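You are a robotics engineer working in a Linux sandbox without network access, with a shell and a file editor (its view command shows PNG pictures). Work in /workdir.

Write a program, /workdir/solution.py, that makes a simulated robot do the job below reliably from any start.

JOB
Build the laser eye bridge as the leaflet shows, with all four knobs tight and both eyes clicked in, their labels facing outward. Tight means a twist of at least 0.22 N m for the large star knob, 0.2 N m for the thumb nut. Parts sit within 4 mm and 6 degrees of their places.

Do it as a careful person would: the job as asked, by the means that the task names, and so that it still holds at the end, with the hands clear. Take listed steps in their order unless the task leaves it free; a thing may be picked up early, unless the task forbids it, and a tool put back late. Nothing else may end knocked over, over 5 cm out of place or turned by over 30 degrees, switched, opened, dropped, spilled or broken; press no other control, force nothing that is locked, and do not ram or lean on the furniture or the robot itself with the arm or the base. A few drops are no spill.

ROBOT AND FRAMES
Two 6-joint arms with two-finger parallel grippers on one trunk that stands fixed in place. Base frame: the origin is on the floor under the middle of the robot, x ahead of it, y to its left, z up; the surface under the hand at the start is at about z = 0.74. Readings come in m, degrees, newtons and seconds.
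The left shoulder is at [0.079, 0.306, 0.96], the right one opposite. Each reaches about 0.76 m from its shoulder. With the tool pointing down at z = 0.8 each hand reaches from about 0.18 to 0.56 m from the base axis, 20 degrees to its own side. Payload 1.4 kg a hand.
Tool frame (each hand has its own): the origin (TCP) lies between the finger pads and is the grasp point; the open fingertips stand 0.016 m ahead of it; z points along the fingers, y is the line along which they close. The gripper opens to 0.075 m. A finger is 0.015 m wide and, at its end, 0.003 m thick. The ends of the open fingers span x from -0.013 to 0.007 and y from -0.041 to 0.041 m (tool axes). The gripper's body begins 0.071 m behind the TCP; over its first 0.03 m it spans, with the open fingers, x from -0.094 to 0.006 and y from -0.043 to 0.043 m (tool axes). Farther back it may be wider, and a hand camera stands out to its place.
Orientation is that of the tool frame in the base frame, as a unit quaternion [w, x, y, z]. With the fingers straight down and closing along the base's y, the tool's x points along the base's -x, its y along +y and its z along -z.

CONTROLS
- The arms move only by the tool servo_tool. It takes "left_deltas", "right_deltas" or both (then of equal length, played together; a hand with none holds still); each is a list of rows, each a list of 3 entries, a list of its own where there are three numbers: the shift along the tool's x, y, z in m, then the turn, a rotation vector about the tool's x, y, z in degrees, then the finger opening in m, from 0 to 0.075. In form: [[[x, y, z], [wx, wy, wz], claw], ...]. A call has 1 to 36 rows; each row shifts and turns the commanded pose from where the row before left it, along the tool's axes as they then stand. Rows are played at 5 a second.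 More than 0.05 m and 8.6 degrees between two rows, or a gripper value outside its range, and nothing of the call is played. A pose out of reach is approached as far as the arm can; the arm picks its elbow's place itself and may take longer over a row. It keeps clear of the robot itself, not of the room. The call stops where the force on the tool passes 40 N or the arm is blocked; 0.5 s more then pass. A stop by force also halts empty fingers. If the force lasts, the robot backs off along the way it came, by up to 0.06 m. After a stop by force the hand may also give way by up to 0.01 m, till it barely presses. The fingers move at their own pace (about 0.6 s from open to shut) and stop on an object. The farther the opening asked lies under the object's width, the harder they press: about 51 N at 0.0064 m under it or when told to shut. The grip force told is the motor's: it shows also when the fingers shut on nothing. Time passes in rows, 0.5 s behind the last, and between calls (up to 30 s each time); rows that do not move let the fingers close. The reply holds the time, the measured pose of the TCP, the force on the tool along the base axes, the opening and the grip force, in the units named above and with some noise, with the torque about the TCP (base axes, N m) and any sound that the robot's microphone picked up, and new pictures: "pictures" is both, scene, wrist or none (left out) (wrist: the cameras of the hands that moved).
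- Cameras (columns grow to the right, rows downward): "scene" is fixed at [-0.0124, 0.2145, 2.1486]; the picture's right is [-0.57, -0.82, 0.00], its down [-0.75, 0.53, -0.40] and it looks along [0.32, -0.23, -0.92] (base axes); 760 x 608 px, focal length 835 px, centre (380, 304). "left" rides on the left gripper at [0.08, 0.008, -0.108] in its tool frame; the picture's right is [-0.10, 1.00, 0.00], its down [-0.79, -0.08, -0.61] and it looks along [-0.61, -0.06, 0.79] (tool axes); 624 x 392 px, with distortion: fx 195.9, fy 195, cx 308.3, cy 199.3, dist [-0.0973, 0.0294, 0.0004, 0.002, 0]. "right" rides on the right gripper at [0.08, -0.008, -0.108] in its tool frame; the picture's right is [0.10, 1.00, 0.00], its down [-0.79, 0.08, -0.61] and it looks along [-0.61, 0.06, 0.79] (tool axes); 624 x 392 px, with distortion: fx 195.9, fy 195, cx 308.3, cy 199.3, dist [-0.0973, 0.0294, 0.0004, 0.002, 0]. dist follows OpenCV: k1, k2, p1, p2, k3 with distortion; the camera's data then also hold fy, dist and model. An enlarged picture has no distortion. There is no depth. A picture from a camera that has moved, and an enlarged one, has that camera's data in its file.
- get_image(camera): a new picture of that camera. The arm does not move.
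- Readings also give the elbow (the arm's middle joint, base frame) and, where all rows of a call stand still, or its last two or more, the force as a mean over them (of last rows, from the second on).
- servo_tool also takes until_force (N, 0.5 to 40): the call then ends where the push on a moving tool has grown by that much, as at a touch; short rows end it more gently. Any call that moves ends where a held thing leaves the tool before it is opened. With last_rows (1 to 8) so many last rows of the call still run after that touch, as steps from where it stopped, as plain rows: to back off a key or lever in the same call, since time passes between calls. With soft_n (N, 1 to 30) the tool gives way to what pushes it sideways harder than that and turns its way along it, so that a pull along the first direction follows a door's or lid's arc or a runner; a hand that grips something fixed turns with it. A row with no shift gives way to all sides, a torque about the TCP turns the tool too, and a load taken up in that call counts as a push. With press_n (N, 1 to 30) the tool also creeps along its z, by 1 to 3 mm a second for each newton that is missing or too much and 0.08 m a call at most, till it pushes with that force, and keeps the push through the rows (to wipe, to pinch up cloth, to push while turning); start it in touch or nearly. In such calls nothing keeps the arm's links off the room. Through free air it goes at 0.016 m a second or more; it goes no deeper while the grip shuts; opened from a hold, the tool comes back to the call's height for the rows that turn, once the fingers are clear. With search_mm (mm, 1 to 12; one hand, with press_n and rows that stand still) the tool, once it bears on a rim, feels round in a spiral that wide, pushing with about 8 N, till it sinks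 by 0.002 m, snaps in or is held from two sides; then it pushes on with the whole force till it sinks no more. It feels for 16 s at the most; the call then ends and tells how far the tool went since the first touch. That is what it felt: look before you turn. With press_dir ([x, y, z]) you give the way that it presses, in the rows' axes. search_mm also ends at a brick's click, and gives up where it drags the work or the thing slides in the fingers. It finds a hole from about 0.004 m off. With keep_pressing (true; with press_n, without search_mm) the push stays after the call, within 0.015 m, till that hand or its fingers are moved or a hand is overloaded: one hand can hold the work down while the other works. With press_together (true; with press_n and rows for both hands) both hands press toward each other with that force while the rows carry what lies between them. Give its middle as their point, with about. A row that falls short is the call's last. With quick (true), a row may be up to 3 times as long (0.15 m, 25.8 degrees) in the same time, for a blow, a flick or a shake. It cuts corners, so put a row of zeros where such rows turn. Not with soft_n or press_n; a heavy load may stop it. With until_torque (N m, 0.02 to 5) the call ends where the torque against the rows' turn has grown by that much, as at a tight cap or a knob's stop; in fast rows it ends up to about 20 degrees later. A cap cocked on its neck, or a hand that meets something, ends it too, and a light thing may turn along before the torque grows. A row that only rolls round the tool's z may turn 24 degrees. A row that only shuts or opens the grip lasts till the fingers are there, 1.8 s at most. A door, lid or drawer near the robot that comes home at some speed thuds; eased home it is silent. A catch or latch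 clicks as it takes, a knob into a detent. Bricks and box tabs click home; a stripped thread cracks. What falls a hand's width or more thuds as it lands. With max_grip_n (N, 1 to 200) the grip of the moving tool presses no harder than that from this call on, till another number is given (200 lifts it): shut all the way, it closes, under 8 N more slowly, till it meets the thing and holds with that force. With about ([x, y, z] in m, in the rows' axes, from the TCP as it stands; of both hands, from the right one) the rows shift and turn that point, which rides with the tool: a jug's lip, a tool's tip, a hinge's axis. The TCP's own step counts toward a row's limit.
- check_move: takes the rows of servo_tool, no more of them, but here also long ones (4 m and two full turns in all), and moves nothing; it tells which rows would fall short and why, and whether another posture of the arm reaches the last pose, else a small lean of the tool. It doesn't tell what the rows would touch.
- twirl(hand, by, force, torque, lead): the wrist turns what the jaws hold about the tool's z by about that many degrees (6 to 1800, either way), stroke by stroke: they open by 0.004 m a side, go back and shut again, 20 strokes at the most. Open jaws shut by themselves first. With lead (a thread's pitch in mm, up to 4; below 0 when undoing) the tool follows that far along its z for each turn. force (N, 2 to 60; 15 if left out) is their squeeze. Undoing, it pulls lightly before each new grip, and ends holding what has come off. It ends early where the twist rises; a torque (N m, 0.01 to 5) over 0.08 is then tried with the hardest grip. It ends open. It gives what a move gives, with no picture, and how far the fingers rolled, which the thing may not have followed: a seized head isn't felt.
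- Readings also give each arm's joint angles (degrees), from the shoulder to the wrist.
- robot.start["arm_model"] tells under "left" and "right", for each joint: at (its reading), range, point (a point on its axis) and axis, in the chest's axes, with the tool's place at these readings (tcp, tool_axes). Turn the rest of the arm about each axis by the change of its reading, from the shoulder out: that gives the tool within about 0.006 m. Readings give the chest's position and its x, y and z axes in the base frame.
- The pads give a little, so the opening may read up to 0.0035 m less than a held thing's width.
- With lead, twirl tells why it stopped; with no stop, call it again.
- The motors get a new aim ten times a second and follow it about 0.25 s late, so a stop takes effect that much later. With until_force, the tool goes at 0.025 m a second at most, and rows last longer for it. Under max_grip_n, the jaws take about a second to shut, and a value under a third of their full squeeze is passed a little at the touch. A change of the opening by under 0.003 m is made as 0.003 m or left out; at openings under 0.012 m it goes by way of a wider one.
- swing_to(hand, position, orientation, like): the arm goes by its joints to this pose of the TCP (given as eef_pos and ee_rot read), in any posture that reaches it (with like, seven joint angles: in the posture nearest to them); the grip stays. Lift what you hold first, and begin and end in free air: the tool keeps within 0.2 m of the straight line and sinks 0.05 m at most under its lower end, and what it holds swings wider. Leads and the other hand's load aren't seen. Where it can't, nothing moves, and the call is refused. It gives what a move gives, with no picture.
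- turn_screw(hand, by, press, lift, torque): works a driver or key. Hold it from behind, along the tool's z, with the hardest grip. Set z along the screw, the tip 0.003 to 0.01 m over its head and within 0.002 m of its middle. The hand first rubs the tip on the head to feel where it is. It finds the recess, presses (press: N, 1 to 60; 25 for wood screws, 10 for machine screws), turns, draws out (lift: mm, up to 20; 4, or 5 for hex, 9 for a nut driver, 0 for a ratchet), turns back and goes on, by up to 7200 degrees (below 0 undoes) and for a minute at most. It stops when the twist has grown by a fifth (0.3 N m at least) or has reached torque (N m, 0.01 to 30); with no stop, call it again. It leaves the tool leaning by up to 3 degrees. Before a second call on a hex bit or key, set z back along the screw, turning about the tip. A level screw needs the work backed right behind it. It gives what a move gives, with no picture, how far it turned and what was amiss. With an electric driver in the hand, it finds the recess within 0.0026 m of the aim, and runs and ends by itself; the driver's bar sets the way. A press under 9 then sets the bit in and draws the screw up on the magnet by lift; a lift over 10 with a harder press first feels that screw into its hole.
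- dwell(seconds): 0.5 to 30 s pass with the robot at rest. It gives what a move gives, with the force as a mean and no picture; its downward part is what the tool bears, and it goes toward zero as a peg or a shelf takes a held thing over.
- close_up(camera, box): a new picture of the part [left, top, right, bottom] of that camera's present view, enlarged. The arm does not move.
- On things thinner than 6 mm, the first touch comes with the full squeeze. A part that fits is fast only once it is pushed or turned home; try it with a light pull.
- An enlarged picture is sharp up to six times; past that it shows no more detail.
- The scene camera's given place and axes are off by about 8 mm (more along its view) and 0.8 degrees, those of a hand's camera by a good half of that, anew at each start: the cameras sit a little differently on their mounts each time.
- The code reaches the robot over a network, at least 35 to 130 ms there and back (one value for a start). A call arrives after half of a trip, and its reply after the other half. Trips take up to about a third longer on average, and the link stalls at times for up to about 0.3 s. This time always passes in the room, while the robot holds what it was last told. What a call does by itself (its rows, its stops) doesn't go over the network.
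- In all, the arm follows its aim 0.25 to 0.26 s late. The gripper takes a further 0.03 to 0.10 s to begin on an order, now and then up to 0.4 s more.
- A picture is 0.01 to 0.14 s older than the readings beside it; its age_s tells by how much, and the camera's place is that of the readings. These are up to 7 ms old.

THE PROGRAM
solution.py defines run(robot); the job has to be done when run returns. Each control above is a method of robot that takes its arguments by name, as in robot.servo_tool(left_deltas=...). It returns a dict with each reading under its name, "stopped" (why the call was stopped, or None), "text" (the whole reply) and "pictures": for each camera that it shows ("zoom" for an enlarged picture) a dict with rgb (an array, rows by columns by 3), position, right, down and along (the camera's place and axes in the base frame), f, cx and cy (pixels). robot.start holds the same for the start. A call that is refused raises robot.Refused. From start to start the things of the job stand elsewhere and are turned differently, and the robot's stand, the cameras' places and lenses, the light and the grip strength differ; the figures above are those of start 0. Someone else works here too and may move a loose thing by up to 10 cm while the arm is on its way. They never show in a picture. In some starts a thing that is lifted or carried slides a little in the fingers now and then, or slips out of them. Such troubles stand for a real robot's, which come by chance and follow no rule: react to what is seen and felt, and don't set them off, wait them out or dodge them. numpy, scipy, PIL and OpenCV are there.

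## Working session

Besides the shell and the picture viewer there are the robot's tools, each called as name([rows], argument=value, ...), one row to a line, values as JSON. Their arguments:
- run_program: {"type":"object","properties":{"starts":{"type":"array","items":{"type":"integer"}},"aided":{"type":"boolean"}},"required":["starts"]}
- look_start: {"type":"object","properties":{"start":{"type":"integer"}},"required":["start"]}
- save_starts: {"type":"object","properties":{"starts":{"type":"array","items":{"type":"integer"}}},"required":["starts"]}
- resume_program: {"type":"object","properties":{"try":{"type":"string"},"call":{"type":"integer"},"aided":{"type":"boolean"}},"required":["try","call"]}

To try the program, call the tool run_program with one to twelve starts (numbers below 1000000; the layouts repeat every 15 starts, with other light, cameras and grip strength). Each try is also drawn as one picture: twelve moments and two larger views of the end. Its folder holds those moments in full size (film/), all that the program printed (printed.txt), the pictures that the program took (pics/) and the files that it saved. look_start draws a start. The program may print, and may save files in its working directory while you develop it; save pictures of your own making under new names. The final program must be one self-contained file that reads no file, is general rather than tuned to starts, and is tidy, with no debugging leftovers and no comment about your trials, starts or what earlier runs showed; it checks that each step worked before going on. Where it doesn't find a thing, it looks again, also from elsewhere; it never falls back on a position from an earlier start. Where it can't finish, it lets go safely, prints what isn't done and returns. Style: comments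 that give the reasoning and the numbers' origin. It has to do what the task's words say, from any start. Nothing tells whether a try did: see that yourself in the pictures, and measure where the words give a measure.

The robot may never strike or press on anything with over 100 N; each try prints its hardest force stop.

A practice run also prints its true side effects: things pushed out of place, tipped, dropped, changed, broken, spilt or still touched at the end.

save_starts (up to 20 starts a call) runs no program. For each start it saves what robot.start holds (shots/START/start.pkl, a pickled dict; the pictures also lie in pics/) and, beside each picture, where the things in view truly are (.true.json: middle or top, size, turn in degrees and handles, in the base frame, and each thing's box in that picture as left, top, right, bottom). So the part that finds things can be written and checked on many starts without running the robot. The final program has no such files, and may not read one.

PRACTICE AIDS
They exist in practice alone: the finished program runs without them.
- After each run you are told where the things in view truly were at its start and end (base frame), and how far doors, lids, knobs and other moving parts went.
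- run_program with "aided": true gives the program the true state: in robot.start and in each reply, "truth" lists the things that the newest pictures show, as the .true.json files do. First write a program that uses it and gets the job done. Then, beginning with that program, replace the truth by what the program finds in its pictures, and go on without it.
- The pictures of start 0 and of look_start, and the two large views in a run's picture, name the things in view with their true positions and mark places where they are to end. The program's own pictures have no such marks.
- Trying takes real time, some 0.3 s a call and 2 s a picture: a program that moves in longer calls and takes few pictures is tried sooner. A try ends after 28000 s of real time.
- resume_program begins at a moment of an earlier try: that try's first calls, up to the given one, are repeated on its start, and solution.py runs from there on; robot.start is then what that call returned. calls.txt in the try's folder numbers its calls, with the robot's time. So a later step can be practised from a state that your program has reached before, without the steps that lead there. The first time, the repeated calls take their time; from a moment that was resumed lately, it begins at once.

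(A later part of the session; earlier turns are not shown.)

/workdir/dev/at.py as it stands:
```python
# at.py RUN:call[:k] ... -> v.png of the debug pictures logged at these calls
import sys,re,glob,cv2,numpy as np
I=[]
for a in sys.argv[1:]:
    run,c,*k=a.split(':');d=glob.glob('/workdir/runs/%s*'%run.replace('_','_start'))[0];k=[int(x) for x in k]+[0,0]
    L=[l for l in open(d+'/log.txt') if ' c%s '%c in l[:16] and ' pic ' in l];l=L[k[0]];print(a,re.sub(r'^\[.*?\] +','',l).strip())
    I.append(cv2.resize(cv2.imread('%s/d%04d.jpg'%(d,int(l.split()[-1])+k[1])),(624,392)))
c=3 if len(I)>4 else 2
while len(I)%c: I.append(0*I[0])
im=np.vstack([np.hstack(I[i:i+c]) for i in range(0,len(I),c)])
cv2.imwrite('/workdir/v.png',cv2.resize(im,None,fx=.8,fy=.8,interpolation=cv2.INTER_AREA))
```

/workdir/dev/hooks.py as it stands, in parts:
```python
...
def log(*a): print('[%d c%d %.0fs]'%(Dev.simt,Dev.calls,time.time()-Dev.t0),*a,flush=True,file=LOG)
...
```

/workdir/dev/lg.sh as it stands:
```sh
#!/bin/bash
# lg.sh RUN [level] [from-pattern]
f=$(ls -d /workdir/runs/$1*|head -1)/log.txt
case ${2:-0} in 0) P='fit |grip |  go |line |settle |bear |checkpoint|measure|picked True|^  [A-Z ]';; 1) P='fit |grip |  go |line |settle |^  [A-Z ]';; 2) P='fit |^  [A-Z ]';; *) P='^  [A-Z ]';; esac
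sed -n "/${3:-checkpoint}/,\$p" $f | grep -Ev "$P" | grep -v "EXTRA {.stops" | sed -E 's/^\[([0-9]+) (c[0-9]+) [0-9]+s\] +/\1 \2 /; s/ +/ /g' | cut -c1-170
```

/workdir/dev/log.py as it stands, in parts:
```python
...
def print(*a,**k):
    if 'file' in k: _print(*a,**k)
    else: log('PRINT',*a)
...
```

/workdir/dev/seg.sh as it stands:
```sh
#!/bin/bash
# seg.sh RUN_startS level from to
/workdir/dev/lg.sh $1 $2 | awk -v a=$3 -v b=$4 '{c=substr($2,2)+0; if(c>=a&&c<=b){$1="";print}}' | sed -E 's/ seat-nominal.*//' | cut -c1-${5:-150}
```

View /workdir/v.png

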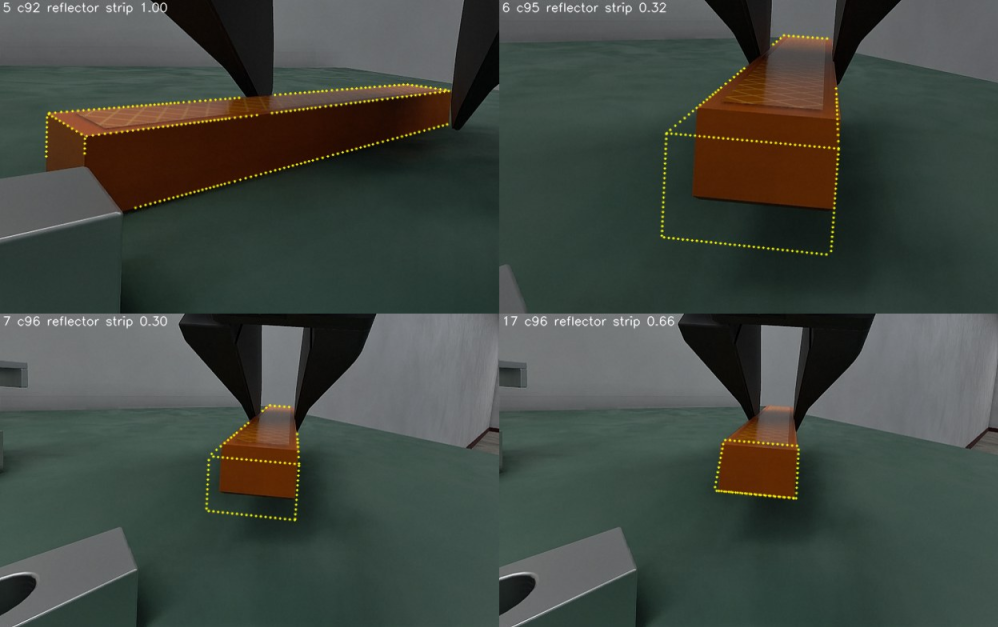

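```bash
cd /workdir && dev/seg.sh 051_start93 2 770 890 170 | grep -v "   fit\|^ c[0-9]* fit" | head -90
```

```text
 c770 line False err [3.28 -0.43 1.37 | 0.07 -0.28 -0.40] F [-5.1, -3.3, 0.2] sag [-0.08 -0.17 -0.11 -0.98 0.33 -0.02]
 c773 measure: part-home [0.27 1.13 12.17 | 0.57 -0.33 -0.14] depth 12.5
 c774 bear 2.5 err [-2.05 5.46 -0.39 | 0.64 0.18 0.73] F [0.5, 3.7, 0.5] tw -0.01 w 46.3
 c775 bear 2.5 err [-2.16 -6.52 -0.65 | -1.25 0.06 -0.37] F [-4.9, -5.6, 4.8] tw 0.05 w 46.3
 c776 bear 2.5 err [-2.02 5.08 -0.56 | 0.42 0.41 0.73] F [0.0, 3.3, 1.5] tw -0.03 w 46.3
 c777 bear 2.5 err [-2.55 -6.40 -0.44 | -1.19 0.38 -0.32] F [-3.9, -4.5, 4.1] tw 0.06 w 46.3
 c778 bear 2.5 err [-1.96 -1.49 -0.34 | -0.87 0.29 0.04] F [0.0, 2.5, 3.2] tw -0.04 w 46.3
 c779 bear 2.5 err [-1.97 -1.59 -0.85 | -0.86 0.27 -0.00] F [-0.8, -0.5, 2.9] tw 0.15 w 46.3
 c780 bear 2.5 err [-1.93 -0.50 -0.50 | -0.84 0.25 0.04] F [-0.5, 0.6, 2.7] tw -0.01 w 46.3
 c780 feel [0.00 -0.70 -0.63 | -0.84 0.25 0.04]
 c782 measure: part-home [0.65 0.84 12.09 | -0.13 -0.10 -0.00] depth 12.5
 c783 line False err [0.87 0.76 5.05 | 0.31 -0.36 0.05] F [0.3, -0.2, -2.9] sag [-0.08 -0.17 -0.11 -0.98 0.33 -0.02]
 c783 PRINT Step not done, as the hanger does not go into its seat; trying again.
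 c785 line err [-0.89 -1.52 2.45 | -0.34 0.21 -0.07] F [-0.1, 0.0, -3.1] sag [-0.08 -0.23 -0.39 -0.21 0.48 -0.02]
 c785 === checkpoint 785 hanger held
 c786 go right [45. 27. 90. 24. 32. 36.] err [-0.11 0.14 -0.78 0.36 0.25 0.27] 1s
 c788 line err [-1.16 0.94 -1.19 | 0.05 0.30 0.16] F [-0.7, 1.1, 2.0] sag [-0.02 -0.23 0.17 -0.32 0.33 -0.07]
 c790 measure: part-home [-8.61 -0.89 23.98 | -0.02 -0.20 0.48] depth 12.5
 c791 line err [1.37 0.99 2.67 | 0.19 -0.35 -0.03] F [-3.5, -3.2, 0.8] sag [-0.02 -0.26 0.05 -0.33 0.36 -0.07]
 c794 settle [1.14 0.85 2.87 | 0.19 -0.35 -0.03] -> [-0.04 -0.16 -1.20 | -0.49 0.26 0.08] True 3
 c796 measure: part-home [-0.24 0.43 17.75 | 0.69 1.84 -0.17] depth 12.5
 c797 line err [0.30 0.62 0.24 | 0.07 -0.29 0.08] F [3.7, 3.0, -1.3] sag [ 0. -0.25 -0.02 -0.47 0.4 -0.15]
 c798 settle [0.10 0.62 0.41 | 0.07 -0.29 0.08] -> [-0.05 0.47 0.66 | 0.01 -0.21 0.06] True 1
 c800 measure: part-home [-0.42 -0.00 15.88 | 0.18 0.07 0.05] depth 12.5
 c801 line False err [2.57 0.82 0.86 | 0.12 -0.26 -0.26] F [-2.7, -2.1, 0.0] sag [ 0. -0.25 -0.02 -0.31 0.26 -0.22]
 c804 measure: part-home [0.22 -0.34 11.58 | -0.01 0.27 0.48] depth 12.5
 c805 bear 2.5 err [-2.52 4.57 -2.34 | 0.59 0.16 0.63] F [2.1, 4.3, -0.2] tw -0.04 w 46.3
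 c806 bear 2.5 err [-3.35 -7.58 -10.71 | -1.38 1.57 -0.13] F [-2.4, -3.9, 0.8] tw 0.02 w 46.3
 c807 bear 2.5 err [-3.10 4.23 -9.46 | 0.50 1.28 0.86] F [4.7, 4.3, -1.9] tw -0.01 w 46.3
 c808 bear 2.5 err [-3.75 -7.00 -10.54 | -1.43 1.60 -0.16] F [-2.4, -4.1, 0.6] tw 0.07 w 46.3
 c809 bear 2.5 err [-3.56 -1.94 -9.30 | -0.83 1.75 0.30] F [3.4, 4.9, -1.1] tw 0.0 w 46.3
 c810 bear 2.5 err [-3.54 -2.12 -10.23 | -0.81 1.67 0.26] F [3.2, 0.9, -1.2] tw 0.05 w 46.3
 c811 bear 2.5 err [-3.80 -1.25 -9.73 | -0.70 1.52 0.39] F [4.3, 3.9, -1.3] tw 0.03 w 46.3
 c811 feel [-2.19 -1.23 -10.58 | -0.70 1.52 0.39]
 c813 measure: part-home [-0.96 -0.36 0.05 | -0.81 1.96 0.99] depth 12.5
 c814 line False err [0.72 1.06 -1.88 | 0.86 -0.29 -0.72] F [1.9, 0.9, 2.2] sag [ 0. -0.25 -0.02 -0.31 0.26 -0.22]
 c816 grip 49.8 -> 50.2 0.0 moved [0.06 0.08 -0.03 | -0.01 0.00 -0.00]
 c818 grip 58.3 -> 58.2 0.0 moved [-0.15 0.29 -0.09 | 0.09 0.03 0.09]
 c820 gauge hanger 0.0 [0.96 -0.08 0.01 | -0.14 -1.16 1.30]
 c821 line err [0.09 -0.15 0.55 | 0.05 -0.03 -0.13] F [0.0, 0.2, -2.7] sag [ 0. -0.26 -0.04 -0.27 0.26 -0.13]
 c821 === checkpoint 821 hanger
 c822 scan scene
 c822 PICK hanger [ 736.84 -186.9 758.93] right cost 14.2 tilt 65 open 50 pinch [ -0. -12. 59.]
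 c823 grip 50.0 -> 50.2 0.1 moved [0.09 -0.18 0.00 | -0.01 0.00 -0.02]
 c824 go right [ 2. 69. 53. -1. -36. -18.] err [ 0.2 -0.45 0.57 -0.85 0.57 0.19] 8s
 c825 settle [-1.97 1.46 0.00 | -0.05 0.55 0.49] -> [-1.97 1.46 0.00 | -0.05 0.55 0.49] True 0
 c826 line err [0.27 -0.56 0.03 | -0.07 -0.26 0.22] F [0.7, -0.6, 0.5] sag [ 0.01 -0.11 -0.15 0.25 0.13 -0.37]
 c828 settle [1.09 -4.01 0.00 | 0.65 -0.62 0.42] -> [-0.60 -2.36 -3.15 | 0.78 -0.29 0.31] True 1
 c829 line err [1.82 -0.14 4.06 | 0.11 -0.12 -0.10] F [-5.9, -0.1, 1.1] sag [-0.07 -0.12 -0.03 -0.1 0.11 -0.24]
 c831 settle [1.82 -0.14 4.06 | 0.11 -0.12 -0.10] -> [-0.86 -0.74 0.44 | -0.92 1.47 -0.22] True 2
 c833 grip 0.0 -> 29.1 54.7 moved [0.30 -0.05 0.36 | 0.19 -0.15 -0.03]
 c834 STOPPED servo_tool stopped in row 6 (right hand): the held thing left the tool; the commanded pose is now the measured one
 c835 PRINT Step not done, as the right hand did not get there (stopped in row 6 (right hand): the held thing left the tool; the commanded pose is now the measured on
 c836 === checkpoint 836 hanger
 c840 scan scene
 c841 go right [-52. 5. 97. 69. -1. -7.] err [ 0.18 -0.17 -1.03 0.15 0.22 -0.08] 28s
 c845 scan scene +hanger [ 715. -218. 755.] up[ 0. -0.9 0.5]
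 c845 PICK hanger [ 714.97 -218.29 755.32] right cost 15.6 tilt 57 open 75 pinch [ -0. -12. 59.]
 c847 grip 75.0 -> 74.9 0.1 moved [-0.27 0.07 -0.27 | 0.02 0.07 0.01]
 c847 go right [ -4. 70. 49. 15. -40. -31.] err [-0.15 -0.15 0.51 0.07 -0.01 0.05] 24s
 c848 settle [1.72 1.02 0.00 | -0.31 -0.39 0.37] -> [1.72 1.02 0.00 | -0.31 -0.39 0.37] True 0
 c849 line err [-0.48 1.50 1.44 | 0.24 -0.03 0.15] F [2.1, 0.4, 1.1] sag [-0.06 -0.11 0.06 -0.03 -0.18 -0.07]
 c850 settle [-0.55 1.10 0.00 | 0.57 -0.20 0.28] -> [-0.55 1.10 0.00 | 0.57 -0.20 0.28] True 0
 c851 line err [1.56 0.10 -0.54 | 0.16 -0.13 -0.07] F [-0.5, -0.5, 0.7] sag [-0.06 0.04 -0.15 -0.04 -0.2 0.1 ]
 c851 settle [1.56 0.10 -0.54 | 0.16 -0.13 -0.07] -> [1.56 0.10 -0.54 | 0.16 -0.13 -0.07] True 0
 c853 grip 0.0 -> 0.0 42.1 moved [-0.17 -0.11 -0.14 | 0.55 -0.06 0.21]
 c854 grip 75.0 -> 74.9 0.0 moved [-0.13 0.52 0.01 | 0.03 0.02 0.06]
 c855 line err [0.15 -0.06 3.18 | -0.06 -0.03 0.05] F [1.1, -0.7, -2.7] sag [-0.06 -0.05 -0.24 0.34 -0.2 0.1 ]
 c855 PRINT Step not done, as the fingers have missed the hanger; trying again.
 c856 === checkpoint 856 hanger
 c860 scan scene
 c861 go right [-52. 5. 97. 69. -1. -7.] err [ 0.08 -0.36 -0.04 0.07 0.02 0.21] 28s
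 c865 scan scene +hanger [ 738. -213. 755.] up[ 0. -0.9 0.5]
 c865 PICK hanger [ 737.98 -213.22 755.45] right cost 18.3 tilt 57 open 75 pinch [ -0. -12. 59.]
 c866 go right [ -1. 70. 51. 5. -27. -18.] err [ 0.11 -0.07 0.12 0.3 -0.14 0.22] 22s
 c867 settle [1.51 -2.30 0.00 | -0.56 -0.52 -0.08] -> [1.51 -2.30 0.00 | -0.56 -0.52 -0.08] True 0
 c868 line err [-0.55 1.38 -3.00 | 0.12 0.24 0.12] F [-1.9, 0.6, 1.5] sag [-0.09 0.2 -0.39 0.15 -0.19 -0.05]
 c869 settle [-1.04 1.31 0.00 | 0.37 0.23 0.15] -> [-1.04 1.31 0.00 | 0.37 0.23 0.15] True 0
 c870 line err [2.09 -0.44 2.42 | -0.15 -0.63 -0.18] F [-7.5, 1.0, 2.4] sag [-0.08 0.16 -0.37 -0.23 -0.12 -0.04]
 c871 settle [2.09 -0.44 2.42 | -0.15 -0.63 -0.18] -> [-1.65 -0.25 -0.73 | -0.09 0.60 -0.17] True 1
 c873 grip 0.0 -> 0.0 37.7 moved [7.67 1.10 10.56 | 0.22 -2.25 0.38]
 c874 grip 75.0 -> 74.6 0.0 moved [-5.92 -0.70 -8.24 | -0.07 1.55 -0.14]
 c875 line err [-1.74 0.06 0.68 | 0.02 0.13 -0.02] F [2.7, -0.6, -2.2] sag [-0.08 -0.01 0.09 -0.17 -0.12 -0.04]
 c875 PRINT Step not done, as the fingers have missed the hanger; trying again.
 c876 === checkpoint 876 hanger
 c880 scan scene
 c881 go right [-52. 5. 97. 69. -1. -7.] err [-0.32 -0.21 -0.06 -0.16 -0.19 -0.28] 27s
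 c886 scan scene
 c887 go right [ 15. 55. 59. 37. 8. -75.] err [-0.13 0.13 -0.03 0.59 -0.17 0.07] 26s
 c889 scan right +hanger [ 737. -212. 756.] up[-0. -0.9 0.5]
```

```bash
cd /workdir && dev/seg.sh 051_start98 2 1240 1310 190 | grep -v "^ c[0-9]* fit" | head -70; cat src/80_screw.py | sed -n 95,160p
```

```text
 c1242 settle [-0.39 -1.56 0.70 | -0.19 -0.08 -0.25] -> [-0.12 0.27 0.67 | 0.08 -0.20 0.50] True 4
 c1244 votes laser eye [ 1. -1. -2. 0.] 1.18/0.40 0.09/0.15 -1.18/0.40 0.09/0.15 pic 458
 c1244 measure: part-home [0.01 -0.87 21.51 | -0.36 -0.62 -0.24] depth 18.1
 c1245 line False err [2.66 -0.72 1.66 | -0.33 -0.70 -0.02] F [-4.4, 2.1, -0.5] sag [ 0.04 -0.27 0.08 -0.13 0.05 0.11]
 c1248 votes laser eye [ 1. -1. -2. 0.] 1.24/0.40 0.11/0.15 -1.24/0.40 0.11/0.15 pic 463
 c1248 measure: part-home [-0.58 0.31 15.62 | 0.37 1.02 -0.67] depth 18.1
 c1249 bear 2.5 err [-2.81 4.36 -2.82 | 0.71 0.56 0.71] F [-3.8, 3.2, 0.9] tw 0.04 w 39.1
 c1250 bear 2.5 err [-1.91 -5.45 -3.29 | -0.55 0.44 0.15] F [2.6, -4.1, 0.6] tw 0.18 w 39.1
 c1251 bear 2.5 err [-2.37 4.67 -4.86 | 0.75 0.93 0.73] F [-4.4, 4.5, -1.5] tw 0.08 w 39.1
 c1252 bear 2.5 err [-2.06 -5.41 -4.86 | -0.46 0.59 0.20] F [2.6, -4.2, 0.9] tw 0.14 w 39.1
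 c1253 bear 2.5 err [-2.44 -0.73 -5.63 | -0.25 0.73 0.41] F [-4.4, 2.3, 0.1] tw 0.04 w 39.1
 c1254 bear 2.5 err [-2.35 -0.82 -5.17 | -0.26 0.71 0.37] F [-0.9, -1.4, 0.4] tw 0.11 w 39.1
 c1255 bear 2.5 err [-2.52 -0.15 -5.66 | -0.03 0.91 0.63] F [-3.5, 3.0, -1.1] tw 0.08 w 39.1
 c1255 feel [-1.27 -0.10 -5.79 | -0.03 0.91 0.63]
 c1257 votes laser eye [ 1. -1. -2. 0.] 1.30/0.40 0.01/0.15 -1.30/0.40 0.01/0.15 pic 468
 c1257 measure: part-home [-0.97 0.49 10.03 | 0.34 1.74 0.07] depth 18.1
 c1258 line False err [0.05 0.53 -3.90 | -0.06 0.01 0.03] F [2.7, -3.4, 1.2] sag [ 0.04 -0.27 0.08 -0.13 0.05 0.11]
 c1260 grip 42.6 -> 43.0 0.0 moved [-0.08 -0.01 -0.00 | 0.00 0.01 -0.00]
 c1262 grip 51.1 -> 51.0 0.0 moved [0.22 0.41 0.09 | 0.04 -0.03 0.05]
 c1264 gauge laser eye 1.4 [1.11 -1.26 1.79 | 0.04 0.31 -0.14]
 c1265 line err [-0.33 0.69 -1.08 | 0.05 0.02 -0.01] F [-0.3, 0.5, -1.5] sag [ 0.04 -0.3 0.2 -0.21 0.05 0.11]
 c1265 === checkpoint 1265 laser eye
 c1265 PRESS
 c1266 go left [52. 5. 96. 69. 1. 7.] err [ 0.16 -0.63 0.01 -0.15 -0.02 0.07] 5s
 c1268 PRINT Step not done, as the right hand did not get there (it fell short of its aim); trying again.
 c1269 === checkpoint 1269 laser eye
 c1269 PRESS
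 c1271 grip 75.0 -> 75.0 0.2 moved [0.11 0.21 0.39 | 0.01 -0.03 0.05]
 c1271 go right [ 63. 67. 85. -60. 77. -88.] err [ 0.15 -0.05 0.08 -0.19 -0.06 0.12] 4s
 c1272 line err [-0.40 0.98 1.53 | 0.60 -0.30 0.20] F [-1.5, -2.7, 1.5] sag [-0.02 -0.03 -0.02 -0.15 -0.13 -0.07]
 c1272 settle [-0.40 0.98 1.53 | 0.60 -0.30 0.20] -> [-0.40 0.98 1.53 | 0.60 -0.30 0.20] True 0
 c1273 line err [0.01 1.12 -0.09 | 0.41 0.05 0.13] F [-2.3, -3.0, 2.6] sag [ 0. -0.07 -0.05 0.28 -0.15 0.23]
 c1273 settle [0.01 1.12 -0.09 | 0.41 0.05 0.13] -> [0.01 1.12 -0.09 | 0.41 0.05 0.13] True 0
 c1276 line err [0.49 -0.04 -0.26 | 0.04 0.01 -0.04] F [-3.5, -3.9, 2.3] sag [-0.01 -0.05 -0.1 0.32 -0.15 0.26]
 c1276 settle [0.49 -0.04 -0.26 | 0.04 0.01 -0.04] -> [0.49 -0.04 -0.26 | 0.04 0.01 -0.04] True 0
 c1277 grip 61.0 -> 61.1 1.4 moved [0.00 -0.02 -0.40 | -0.06 0.09 -0.02]
 c1278 SOUND heard: snap
 c1278 EXTRA {'heard': 'snap'}
 c1278 grip 0.0 -> 53.1 51.9 moved [0.70 0.30 1.64 | -0.06 0.00 -0.05]
 c1279 grip 75.0 -> 75.0 0.1 moved [0.01 0.03 0.71 | 0.03 -0.03 -0.05]
 c1280 line False err [-0.70 -0.50 2.58 | -0.39 0.07 -0.06] F [1.4, 1.4, -2.1] sag [-0.01 -0.05 -0.1 0.32 -0.15 0.26]
 c1281 votes laser eye [ 1. 0. -1. 0.] -0.07/0.40 0.07/0.40 pic 483
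 c1283 gauge laser eye 0.3 [0.08 1.59 -1.32 | 0.30 -0.52 -0.36]
 c1283 === checkpoint 1283 laser eye
 c1284 scan scene
 c1286 go right [ 6. 67. 37. 42. -2. -40.] err [-0.23 -0.65 0.95 -0.14 -0.26 0.07] 12s
 c1287 SIGHT laser eye True [5.71 -0.11 -2.61 | -0.02 0.09 0.03] pic 489
 c1287 votes laser eye [-1. -1. -2. 0.] 0.00/0.40 -0.02/0.15 -0.00/0.40 -0.02/0.15 pic 490
 c1287 === checkpoint 1287 laser eye
 c1288 scan scene
 c1288 PICK laser eye [ 752.04 -321.2 747.25] right cost 11.8 tilt 50 open 58 pinch [ 0. 4.5 43. ]
 c1289 grip 58.0 -> 58.0 0.1 moved [0.74 0.39 -1.17 | -0.04 0.36 -0.04]
 c1290 go right [ -6. 78. 34. 19. -17. -15.] err [ 0. 0.72 -1.97 0.84 0.21 0.08] 8s
 c1291 settle [-0.72 0.68 0.00 | -0.03 1.02 0.36] -> [-0.72 0.68 0.00 | -0.03 1.02 0.36] True 0
 c1292 line err [1.40 -0.59 2.65 | -0.22 -0.54 -0.15] F [5.2, -0.6, 0.6] sag [ 0.05 -0.2 0.58 -0.39 -0.06 0.21]
 c1293 settle [2.06 -0.57 0.00 | 0.07 -1.70 -0.29] -> [2.06 -0.57 0.00 | 0.07 -1.70 -0.29] True 0
 c1294 STOPPED servo_tool stopped in row 4 (right hand): the force on the tool passed its limit at 40 N (the readings are from after the stop); the commanded pose is
 c1295 PRINT Step not done, as the right hand did not get there (stopped in row 4 (right hand): the force on the tool passed its limit at 40 N (the readings are from
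 c1297 line err [2.62 -0.28 7.39 | -0.06 -0.71 -0.04] F [2.2, -0.7, -2.5] sag [ 0.05 -0.34 0.4 -0.37 -0.06 0.21]
 c1297 === checkpoint 1297 laser eye
 c1298 scan scene
 c1298 PICK laser eye [ 755.56 -321.44 746.41] right cost 13.8 tilt 52 open 54 pinch [-0. 6.98 46.14]
 c1299 grip 54.0 -> 54.0 0.1 moved [1.73 -0.06 4.87 | -0.02 -0.23 0.00]
 c1300 go right [ -6. 76. 40. 14. -17. -14.] err [ 0.16 0.71 -1. 0.88 0.11 0.02] 7s
 c1301 settle [-1.56 -1.86 0.00 | -0.35 0.50 0.17] -> [-1.56 -1.86 0.00 | -0.35 0.50 0.17] True 0
 c1302 line err [-3.77 2.24 -6.07 | 0.01 1.25 0.23] F [-3.0, -0.2, 2.0] sag [ 0.06 -0.47 1.1 -0.61 -0.07 0.17]
 c1304 settle [-4.17 2.41 0.00 | 0.39 0.11 0.14] -> [0.60 -0.10 4.66 | -0.20 -1.08 -0.42] True 1
 c1305 line err [0.83 -2.84 0.45 | 0.06 -0.29 -0.04] F [0.4, -0.7, 1.0] sag [-0.03 -0.5 0.81 -0.49 -0.12 0.14]
 c1307 settle [0.83 -2.84 0.45 | 0.06 -0.29 -0.04] -> [-0.09 0.82 1.00 | -0.50 0.42 0.30] True 2
 c1309 grip 0.0 -> 39.3 51.6 moved [0.44 0.36 0.39 | -0.04 -0.14 0.09]

    def clamp(self, thing):
        """The best arm to pinch an eye into its hanger, and its two tool poses in the eye's frame:
        in front of the pair, and round it."""
        poses, obstacles = [], self.bench.obstacles()
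        for heading, tilt, side, back in itertools.product(range(40, 141, 5), range(78, 91, 2), (-1, 1), (26, 34, 42)):
            hand = pointing(heading * DEG, tilt * DEG) @ turn(2, side * np.pi / 2)
            there = frame(p=EYE_TOP) @ hand @ shift(y=-side * STACK / 2) @ frame(p=-PINCH)
            poses.append([frame(p=-back * MM * level_axis(heading)) @ there, there])
        tools, options = thing.T @ np.array(poses), []
        for arm in self.bench.arms:
            costs = strain(arm, tools, OPEN, np.eye(4)[None], obstacles, most_lean=np.pi).max(1)
            costs = costs - 25 * tools[:, 1, 2, 2]      # a degree off level takes 1 mm from the lower finger's hold
            live = np.isfinite(costs)
            if live.any():                  # the level hand only just fits between the robot's stand and the bridge
                gaps = obstacles.gap(*arm.balls(arm.true.links(tools[live, 0]), OPEN))
                costs[live] += 150 * np.maximum(1.2 * BERTH - gaps, 0)
            options.append((costs.min(), arm, *poses[costs.argmin()]))
        cost, *best = min(options, key=lambda option: option[0])
        if np.isinf(cost):
            raise Mishap("no hand can press the %s home" % thing.kind.name)
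        return best

    @staticmethod
    def reach(arm, goal, tolerance):
        arm.line(goal, 0.15)
        arm.settle(goal, tolerance, rounds=3)
        if np.abs(difference(goal, arm.tool) / tolerance).max() > 3:
            raise Mishap("the %s hand does not get where it should" % arm.name)

    def press_home(self, seat):
        """Pinches an eye into its hanger, one finger over and one under them, till it is heard to snap in.

        The catch takes up to 25 N. To push so hard, the soft arm would have to be wound up by 10 cm
        and would leap if it slipped; the jaws give twice that force and put no load on the bridge.
        """
        thing = seat.thing
        arm, front, there = self.clamp(thing)
        self.bench.go(arm, arm.true.links(thing.T @ front), OPEN)
        self.reach(arm, thing.T @ front, spread(5, 2))
        try:
            self.reach(arm, thing.T @ (front + there) / 2, spread(3, 1.5))
            seen = self.see_seat(arm, seat, self.views_of(arm, seat, thing.T), thing.T)
            home = thing.T if seen is None else seen            # the open jaws have 1 cm to spare on either side
            low = shift(z=-1.5 * MM) @ home @ there             # so that the upper finger touches first
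            self.reach(arm, low, spread([1.5, 3, 1.5], 2))
            arm.grip(STACK + 6 * MM)
            arm.grip(0)
            seat.pinches += abs(arm.width + 2 * MM - STACK) < 2.5 * MM          # catch and pads give 1 mm each
        finally:
            arm.grip(OPEN)
            arm.aim = arm.links
            arm.line(thing.T @ front, 0.2, free=False)
        # A snap can go unheard; an eye that two full pinches have held all the way down is in.
        if seat.pinches + self.snapped() < 2:
            raise Mishap("the %s has not clicked in" % thing.kind.name)
        seat.done = True

    def snapped(self):
        return any(sound in arm.heard for arm in self.bench.arms for sound in ("snap", "click"))
```

```bash
cd /workdir && grep " c128[6-9] \| c129[0-5] " runs/051_start98/log.txt | cut -c1-200 | grep -v "PICK\|checkpoint" | head -40; python dev/at.py 051_98:1291:-1 051_98:1293:-1 051_93:832 051_93:850 051_93:852 051_93:872
```

```text
[2209 c1286 2900s]   go right [  6.  67.  37.  42.  -2. -40.] err [-0.23 -0.65  0.95 -0.14 -0.26  0.07] 12s
[2209 c1287 2901s]     fit laser eye q 0.86 n 188 [5.71 -0.11 -1.23 | 0.01 0.08 0.03] pic 488
[2209 c1287 2901s]   SIGHT laser eye True [5.71 -0.11 -2.61 | -0.02 0.09 0.03] pic 489
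[2209 c1287 2901s]   votes laser eye [-1. -1. -2.  0.] 0.00/0.40 -0.02/0.15 -0.00/0.40 -0.02/0.15 pic 490
[2209 c1288 2902s]   scan scene
[2214 c1289 2910s]    grip 58.0 -> 58.0 0.1 moved [0.74 0.39 -1.17 | -0.04 0.36 -0.04]
[2217 c1290 2911s]   go right [ -6.  78.  34.  19. -17. -15.] err [ 0.    0.72 -1.97  0.84  0.21  0.08] 8s
[2217 c1291 2912s]     fit laser eye q 0.94 n 231 [2.51 -0.24 -2.01 | -0.15 0.75 0.07] pic 491
[2217 c1291 2912s]    settle [-0.72 0.68 0.00 | -0.03 1.02 0.36] -> [-0.72 0.68 0.00 | -0.03 1.02 0.36] True 0
[2218 c1292 2913s]    line  err [1.40 -0.59 2.65 | -0.22 -0.54 -0.15] F [5.2, -0.6, 0.6] sag [ 0.05 -0.2   0.58 -0.39 -0.06  0.21]
[2218 c1293 2913s]     fit laser eye q 0.86 n 209 [1.02 -0.06 -1.84 | 0.16 -0.43 -0.20] pic 492
[2218 c1293 2913s]    settle [2.06 -0.57 0.00 | 0.07 -1.70 -0.29] -> [2.06 -0.57 0.00 | 0.07 -1.70 -0.29] True 0
[2220 c1294 2914s] STOPPED servo_tool stopped in row 4 (right hand): the force on the tool passed its limit at 40 N (the readings are from after the stop); the commanded pose is now the measured one
[2221 c1295 2914s] PRINT Step not done, as the right hand did not get there (stopped in row 4 (right hand): the force on the tool passed its limit at 40 N (the readings are from after the stop); the c
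051_98:1291:-1 fit laser eye q 0.94 n 231 [2.51 -0.24 -2.01 | -0.15 0.75 0.07] pic 491
051_98:1293:-1 fit laser eye q 0.86 n 209 [1.02 -0.06 -1.84 | 0.16 -0.43 -0.20] pic 492
051_93:832 fit hanger q 0.93 n 418 [-0.16 -0.09 0.76 | -0.07 0.01 0.03] pic 405
051_93:850 fit hanger q 0.92 n 680 [-0.03 -0.28 0.35 | -0.20 -0.06 0.09] pic 407
051_93:852 fit hanger q 0.93 n 678 [-0.01 -0.30 -0.00 | -0.26 -0.04 0.02] pic 408
051_93:872 fit hanger q 0.91 n 648 [0.16 -0.23 0.47 | -0.26 -0.01 0.01] pic 411
```

View /workdir/v.png

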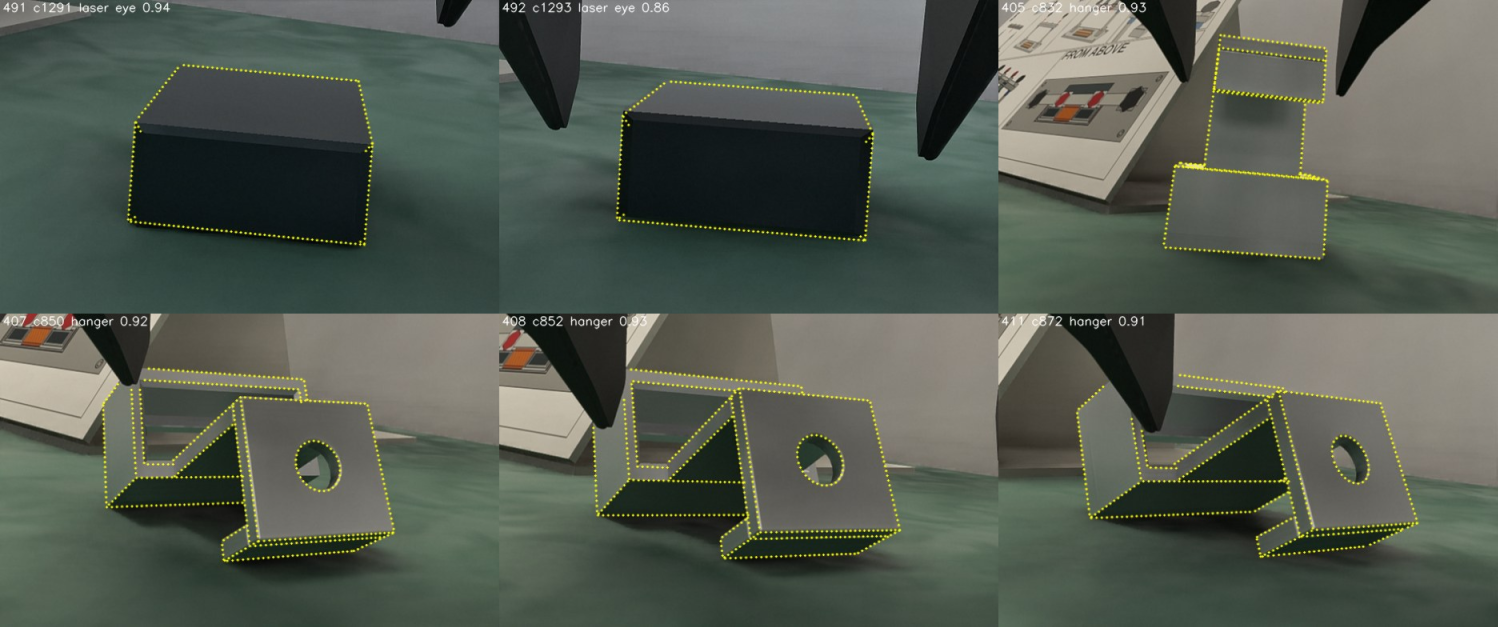

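```bash
cd /workdir && cat > dev/drops.py <<'E'
import glob,re,collections
cnt=collections.Counter();dr=collections.Counter()
for d in sorted(glob.glob('runs/0[345]*_start*')):
    n=int(d[5:8])
    if n not in(38,39,42,43,46,50,51) and n<52: continue
    try: L=open(d+'/log.txt').read().split('\n')
    except: continue
    p=None
    for l in L:
        m=re.search(r' c(\d+) .*PICK ([a-z ]+) \[(.*?)\] (\w+) cost (\S+) tilt (\d+) open (\d+) pinch \[(.*)\]',l)
        if m: p=m;key=(m[2],tuple(round(float(x)) for x in m[8].split()) if m[2]=='hanger' else ());cnt[key]+=1
        if p and ('STOPPED' in l and 'left the tool' in l or 'PRINT' in l and ('missed' in l or 'slid' in l or 'made out' in l)):
            c=int(re.search(r' c(\d+) ',l)[1]);what='DROP' if 'STOPPED' in l else l.split('as the ')[-1][:32]
            print(d[5:],c,'+%d'%(c-int(p[1])),p[2],p[4],'cost',p[5],'tilt',p[6],'open',p[7],[round(float(x)) for x in p[8].split()],what);dr[key]+=what=='DROP'
for k in sorted(cnt): print(k,cnt[k],dr[k])
E
python dev/drops.py; grep -n "HANGER = " -B12 -A22 src/30_things.py
```

```text
038_start52 210 +13 post left cost 1.2 tilt 40 open 37 [0, 0, 88] post has slid in the fingers; tr
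038_start52 686 +13 hanger right cost 3.4 tilt 40 open 65 [0, -22, 14] hanger has slid in the fingers; 
038_start52 722 +12 hanger right cost 3.7 tilt 45 open 65 [0, -22, 14] hanger has slid in the fingers; 
038_start52 1280 +15 laser eye left cost 7.3 tilt 44 open 58 [0, 4, 43] DROP
038_start54 846 +11 hanger left cost 3.1 tilt 40 open 65 [0, -22, 14] DROP
039_start51 97 +16 reflector strip right cost 16.5 tilt 50 open 69 [-18, 0, 16] reflector strip has slid in the 
039_start55 191 +15 post left cost 1.4 tilt 40 open 37 [0, 0, 88] post has slid in the fingers; tr
039_start58 721 +14 hanger left cost 3.1 tilt 45 open 65 [0, -22, 14] hanger has slid in the fingers; 
039_start58 1217 +10 laser eye right cost 13.7 tilt 14 open 58 [0, 4, 7] DROP
039_start59 165 +18 post left cost 4.9 tilt 65 open 37 [0, 0, 88] post has slid in the fingers; tr
039_start59 1195 +10 laser eye right cost 1.3 tilt 30 open 58 [0, -4, 43] DROP
039_start60 1117 +14 laser eye left cost 12.8 tilt 50 open 70 [0, 4, 43] laser eye has slid in the finger
039_start63 656 +13 hanger right cost 6.5 tilt 40 open 67 [0, -22, 14] hanger has slid in the fingers; 
039_start63 695 +14 hanger right cost 13.9 tilt 65 open 50 [0, -12, 59] hanger has slid in the fingers; 
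039_start63 1240 +10 laser eye right cost 13.3 tilt 50 open 75 [0, 4, 25] laser eye cannot be made out in 
039_start63 1244 +14 laser eye right cost 13.3 tilt 50 open 75 [0, 4, 25] laser eye cannot be made out in 
039_start63 1248 +18 laser eye right cost 13.3 tilt 50 open 75 [0, 4, 25] laser eye cannot be made out in 
039_start63 1252 +22 laser eye right cost 13.3 tilt 50 open 75 [0, 4, 25] laser eye cannot be made out in 
039_start63 1256 +26 laser eye right cost 13.3 tilt 50 open 75 [0, 4, 25] laser eye cannot be made out in 
039_start63 1260 +30 laser eye right cost 13.3 tilt 50 open 75 [0, 4, 25] laser eye cannot be made out in 
039_start63 1264 +34 laser eye right cost 13.3 tilt 50 open 75 [0, 4, 25] laser eye cannot be made out in 
039_start63 1268 +38 laser eye right cost 13.3 tilt 50 open 75 [0, 4, 25] laser eye cannot be made out in 
039_start63 1270 +40 laser eye right cost 13.3 tilt 50 open 75 [0, 4, 25] DROP
039_start64 521 +13 star knob left cost 0.9 tilt 30 open 53 [0, 0, 21] star knob has slid in the finger
042_start65 1177 +13 laser eye right cost 13.2 tilt 32 open 54 [0, 9, 43] laser eye has slid in the finger
042_start69 762 +9 hanger right cost 8.3 tilt 30 open 48 [0, -12, 59] DROP
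042_start70 101 +23 reflector strip right cost 4.6 tilt 55 open 42 [-18, 0, 16] reflector strip cannot be made o
042_start70 119 +41 reflector strip right cost 4.6 tilt 55 open 42 [-18, 0, 16] reflector strip cannot be made o
042_start70 134 +56 reflector strip right cost 4.6 tilt 55 open 42 [-18, 0, 16] reflector strip cannot be made o
042_start70 148 +70 reflector strip right cost 4.6 tilt 55 open 42 [-18, 0, 16] reflector strip cannot be made o
046_start71 742 +13 hanger right cost 4.2 tilt 55 open 45 [0, 0, 54] DROP
046_start72 533 +98 star knob right cost 2.1 tilt 45 open 53 [0, 0, 21] seat of the star knob cannot be 
046_start72 574 +18 star knob right cost 1.2 tilt 39 open 53 [0, 0, 21] seat of the star knob cannot be 
046_start72 582 +26 star knob right cost 1.2 tilt 39 open 53 [0, 0, 21] seat of the star knob cannot be 
046_start72 704 +16 star knob left cost 1.7 tilt 40 open 53 [0, 0, 21] seat of the star knob cannot be 
046_start72 711 +23 star knob left cost 1.7 tilt 40 open 53 [0, 0, 21] seat of the star knob cannot be 
046_start72 718 +30 star knob left cost 1.7 tilt 40 open 53 [0, 0, 21] seat of the star knob cannot be 
046_start72 725 +37 star knob left cost 1.7 tilt 40 open 53 [0, 0, 21] seat of the star knob cannot be 
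046_start72 758 +19 star knob left cost 1.7 tilt 40 open 53 [0, 0, 21] seat of the star knob cannot be 
046_start72 765 +26 star knob left cost 1.7 tilt 40 open 53 [0, 0, 21] seat of the star knob cannot be 
046_start72 772 +33 star knob left cost 1.7 tilt 40 open 53 [0, 0, 21] seat of the star knob cannot be 
046_start72 779 +40 star knob left cost 1.7 tilt 40 open 53 [0, 0, 21] seat of the star knob cannot be 
046_start74 526 +186 star knob right cost 1.1 tilt 25 open 53 [0, 0, 21] seat of the star knob cannot be 
046_start74 533 +193 star knob right cost 1.1 tilt 25 open 53 [0, 0, 21] seat of the star knob cannot be 
046_start74 563 +16 star knob right cost 0.8 tilt 25 open 53 [0, 0, 21] seat of the star knob cannot be 
046_start74 570 +23 star knob right cost 0.8 tilt 25 open 53 [0, 0, 21] seat of the star knob cannot be 
046_start74 577 +30 star knob right cost 0.8 tilt 25 open 53 [0, 0, 21] seat of the star knob cannot be 
046_start74 584 +37 star knob right cost 0.8 tilt 25 open 53 [0, 0, 21] seat of the star knob cannot be 
046_start74 612 +16 star knob right cost 0.8 tilt 25 open 53 [0, 0, 21] seat of the star knob cannot be 
046_start74 619 +23 star knob right cost 0.8 tilt 25 open 53 [0, 0, 21] seat of the star knob cannot be 
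046_start74 626 +30 star knob right cost 0.8 tilt 25 open 53 [0, 0, 21] seat of the star knob cannot be 
046_start74 633 +37 star knob right cost 0.8 tilt 25 open 53 [0, 0, 21] seat of the star knob cannot be 
046_start74 661 +16 star knob right cost 0.8 tilt 25 open 53 [0, 0, 21] seat of the star knob cannot be 
046_start74 668 +23 star knob right cost 0.8 tilt 25 open 53 [0, 0, 21] seat of the star knob cannot be 
046_start74 675 +30 star knob right cost 0.8 tilt 25 open 53 [0, 0, 21] seat of the star knob cannot be 
046_start74 682 +37 star knob right cost 0.8 tilt 25 open 53 [0, 0, 21] seat of the star knob cannot be 
046_start76 343 +10 star knob right cost 1.2 tilt 30 open 53 [0, 0, 21] DROP
050_start83 89 +11 reflector strip right cost 6.0 tilt 35 open 42 [-55, 0, 16] DROP
050_start85 1397 +12 laser eye right cost 7.8 tilt 36 open 58 [0, 4, 43] DROP
050_start87 686 +23 hanger right cost 7.4 tilt 60 open 47 [0, 0, 54] hanger cannot be made out in the
050_start87 698 +35 hanger right cost 7.4 tilt 60 open 47 [0, 0, 54] hanger cannot be made out in the
050_start87 759 +96 hanger right cost 7.4 tilt 60 open 47 [0, 0, 54] hanger cannot be made out in the
050_start87 763 +100 hanger right cost 7.4 tilt 60 open 47 [0, 0, 54] hanger has slid in the fingers; 
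050_start91 679 +11 hanger right cost 3.0 tilt 45 open 65 [0, -22, 14] hanger has slid in the fingers; 
051_start104 1186 +17 laser eye left cost 7.7 tilt 50 open 58 [0, 4, 43] laser eye has slid in the finger
051_start92 702 +14 hanger right cost 10.7 tilt 20 open 65 [0, -22, 14] hanger has slid in the fingers; 
051_start92 727 +13 hanger left cost 3.3 tilt 45 open 65 [0, -22, 14] DROP
051_start92 744 +12 hanger left cost 68.9 tilt 4 open 65 [0, -17, 11] hanger has slid in the fingers; 
051_start93 656 +14 hanger right cost 6.4 tilt 40 open 67 [0, -22, 14] DROP
051_start93 834 +12 hanger right cost 14.2 tilt 65 open 50 [0, -12, 59] DROP
051_start93 855 +10 hanger right cost 15.6 tilt 57 open 75 [0, -12, 59] fingers have missed the hanger; 
051_start93 875 +10 hanger right cost 18.3 tilt 57 open 75 [0, -12, 59] fingers have missed the hanger; 
051_start94 1206 +12 laser eye right cost 2.1 tilt 35 open 58 [0, -4, 43] DROP
051_start99 714 +11 hanger right cost 1.8 tilt 12 open 65 [0, -28, 11] DROP
051_start99 872 +15 hanger right cost 8.3 tilt 30 open 48 [0, -12, 59] DROP
051_start99 888 +11 hanger right cost 8.0 tilt 8 open 48 [0, -12, 59] DROP
('cross bar', ()) 54 0
('hanger', (0, -28, 11)) 18 1
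('hanger', (0, -22, 14)) 69 3
('hanger', (0, -17, 11)) 1 0
('hanger', (0, -12, 59)) 29 4
('hanger', (0, 0, 54)) 28 1
('hanger', (22, -22, 12)) 1 0
('laser eye', ()) 233 6
('post', ()) 111 0
('reflector strip', ()) 75 1
('spacer', ()) 110 0
('star knob', ()) 144 1
('thumb nut', ()) 94 0
312-              [(0, 0, 0, SPACER_TOP, 23, 23, True)],
313-              [*turns(36), *turns(36) @ about([0, 0, SPACER_TOP / 2 * MM], turn(0, np.pi))],
314-              [((0, 0, 13), Y, 23, 0), ((-3, 0, 11), Y, 23, 0.7), ((3, 0, 11), Y, 23, 0.7)])
315-# The bar often lies across the arm's reach, where only its round studs can be gripped.
316-BAR = Kind("cross bar", "grey", bar_shape(),
317-           [(0, 0, 0, BAR_TOP, 290, 18, False)]
318-           + [(x, 0, BAR_TOP, BAR_STUD_TOP, 8, 8, True) for x in (-STUD_X, STUD_X)], turns(2),
319-           [((x, 0, 13), Y, 18, abs(x) / 25) for x in (-15, 0, 15)]
320-           + both_ways([((0, y, 8), UP, 16, 0.3) for y in (-4, 4)])
321-           + [((STUD_X, 0, BAR_TOP + 12), level_axis(a), 8, 1 + abs(np.sin(a * DEG))) for a in range(0, 360, 10)], 2.2)
322-STAR_KNOB = knob_kind("star knob", "grey", 37.9, 2.79, 35.2, DARK)
323-THUMB_NUT = knob_kind("thumb nut", "red", 26.74, 1.92, 24.2, (1, -1, -0.5))
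324:HANGER = Kind("hanger", "grey", hanger_shape(),
325-              [(0, POCKET_Y, 0, POCKET_TOP, 47.2, 26.2, False), (0, -11.5, POCKET_TOP, TAB_TOP, 30, 4, False),
326-               (0, 0, TAB_BOTTOM, TAB_TOP, 30, 27, False), (0, 11.5, 43, TAB_TOP, 30, 4, False)],
327-              grips=both_ways([((0, -12, 59), X, 30, 0), ((0, -6, 53), X, 30, 0.2), ((0, 0, 54), Y, 27, 0.2)]
328-                              + [((0, y, z), X, 47.2, 0.4) for y, z in ((POCKET_Y, 14), (-17, 11), (-28, 11))]
329-                              + [((x, POCKET_Y, 12), Y, 26.2, 0.6) for x in (-22, 22)]))
330-EYE = Kind("laser eye", "grey", eye_shape(), [(0, 0, 0, 50, 40, 17, False)],
331-           grips=both_ways([((0, y, z), X, 40, 0) for y in (-4.5, 4.5) for z in (7, 25, 43)]
332-                           + [((x, y, 25), UP, 50, 0.2) for y in (-4.5, 4.5) for x in (-13, 0, 13)]
333-                           + [((x, 0, z), Y, 17, 0.1) for x, z in ((0, 8), (0, 42), (-12, 25), (12, 25))]),
334-           flips=[0, 1, 2], markings=[LABEL, WINDOW])
335-
336-
```

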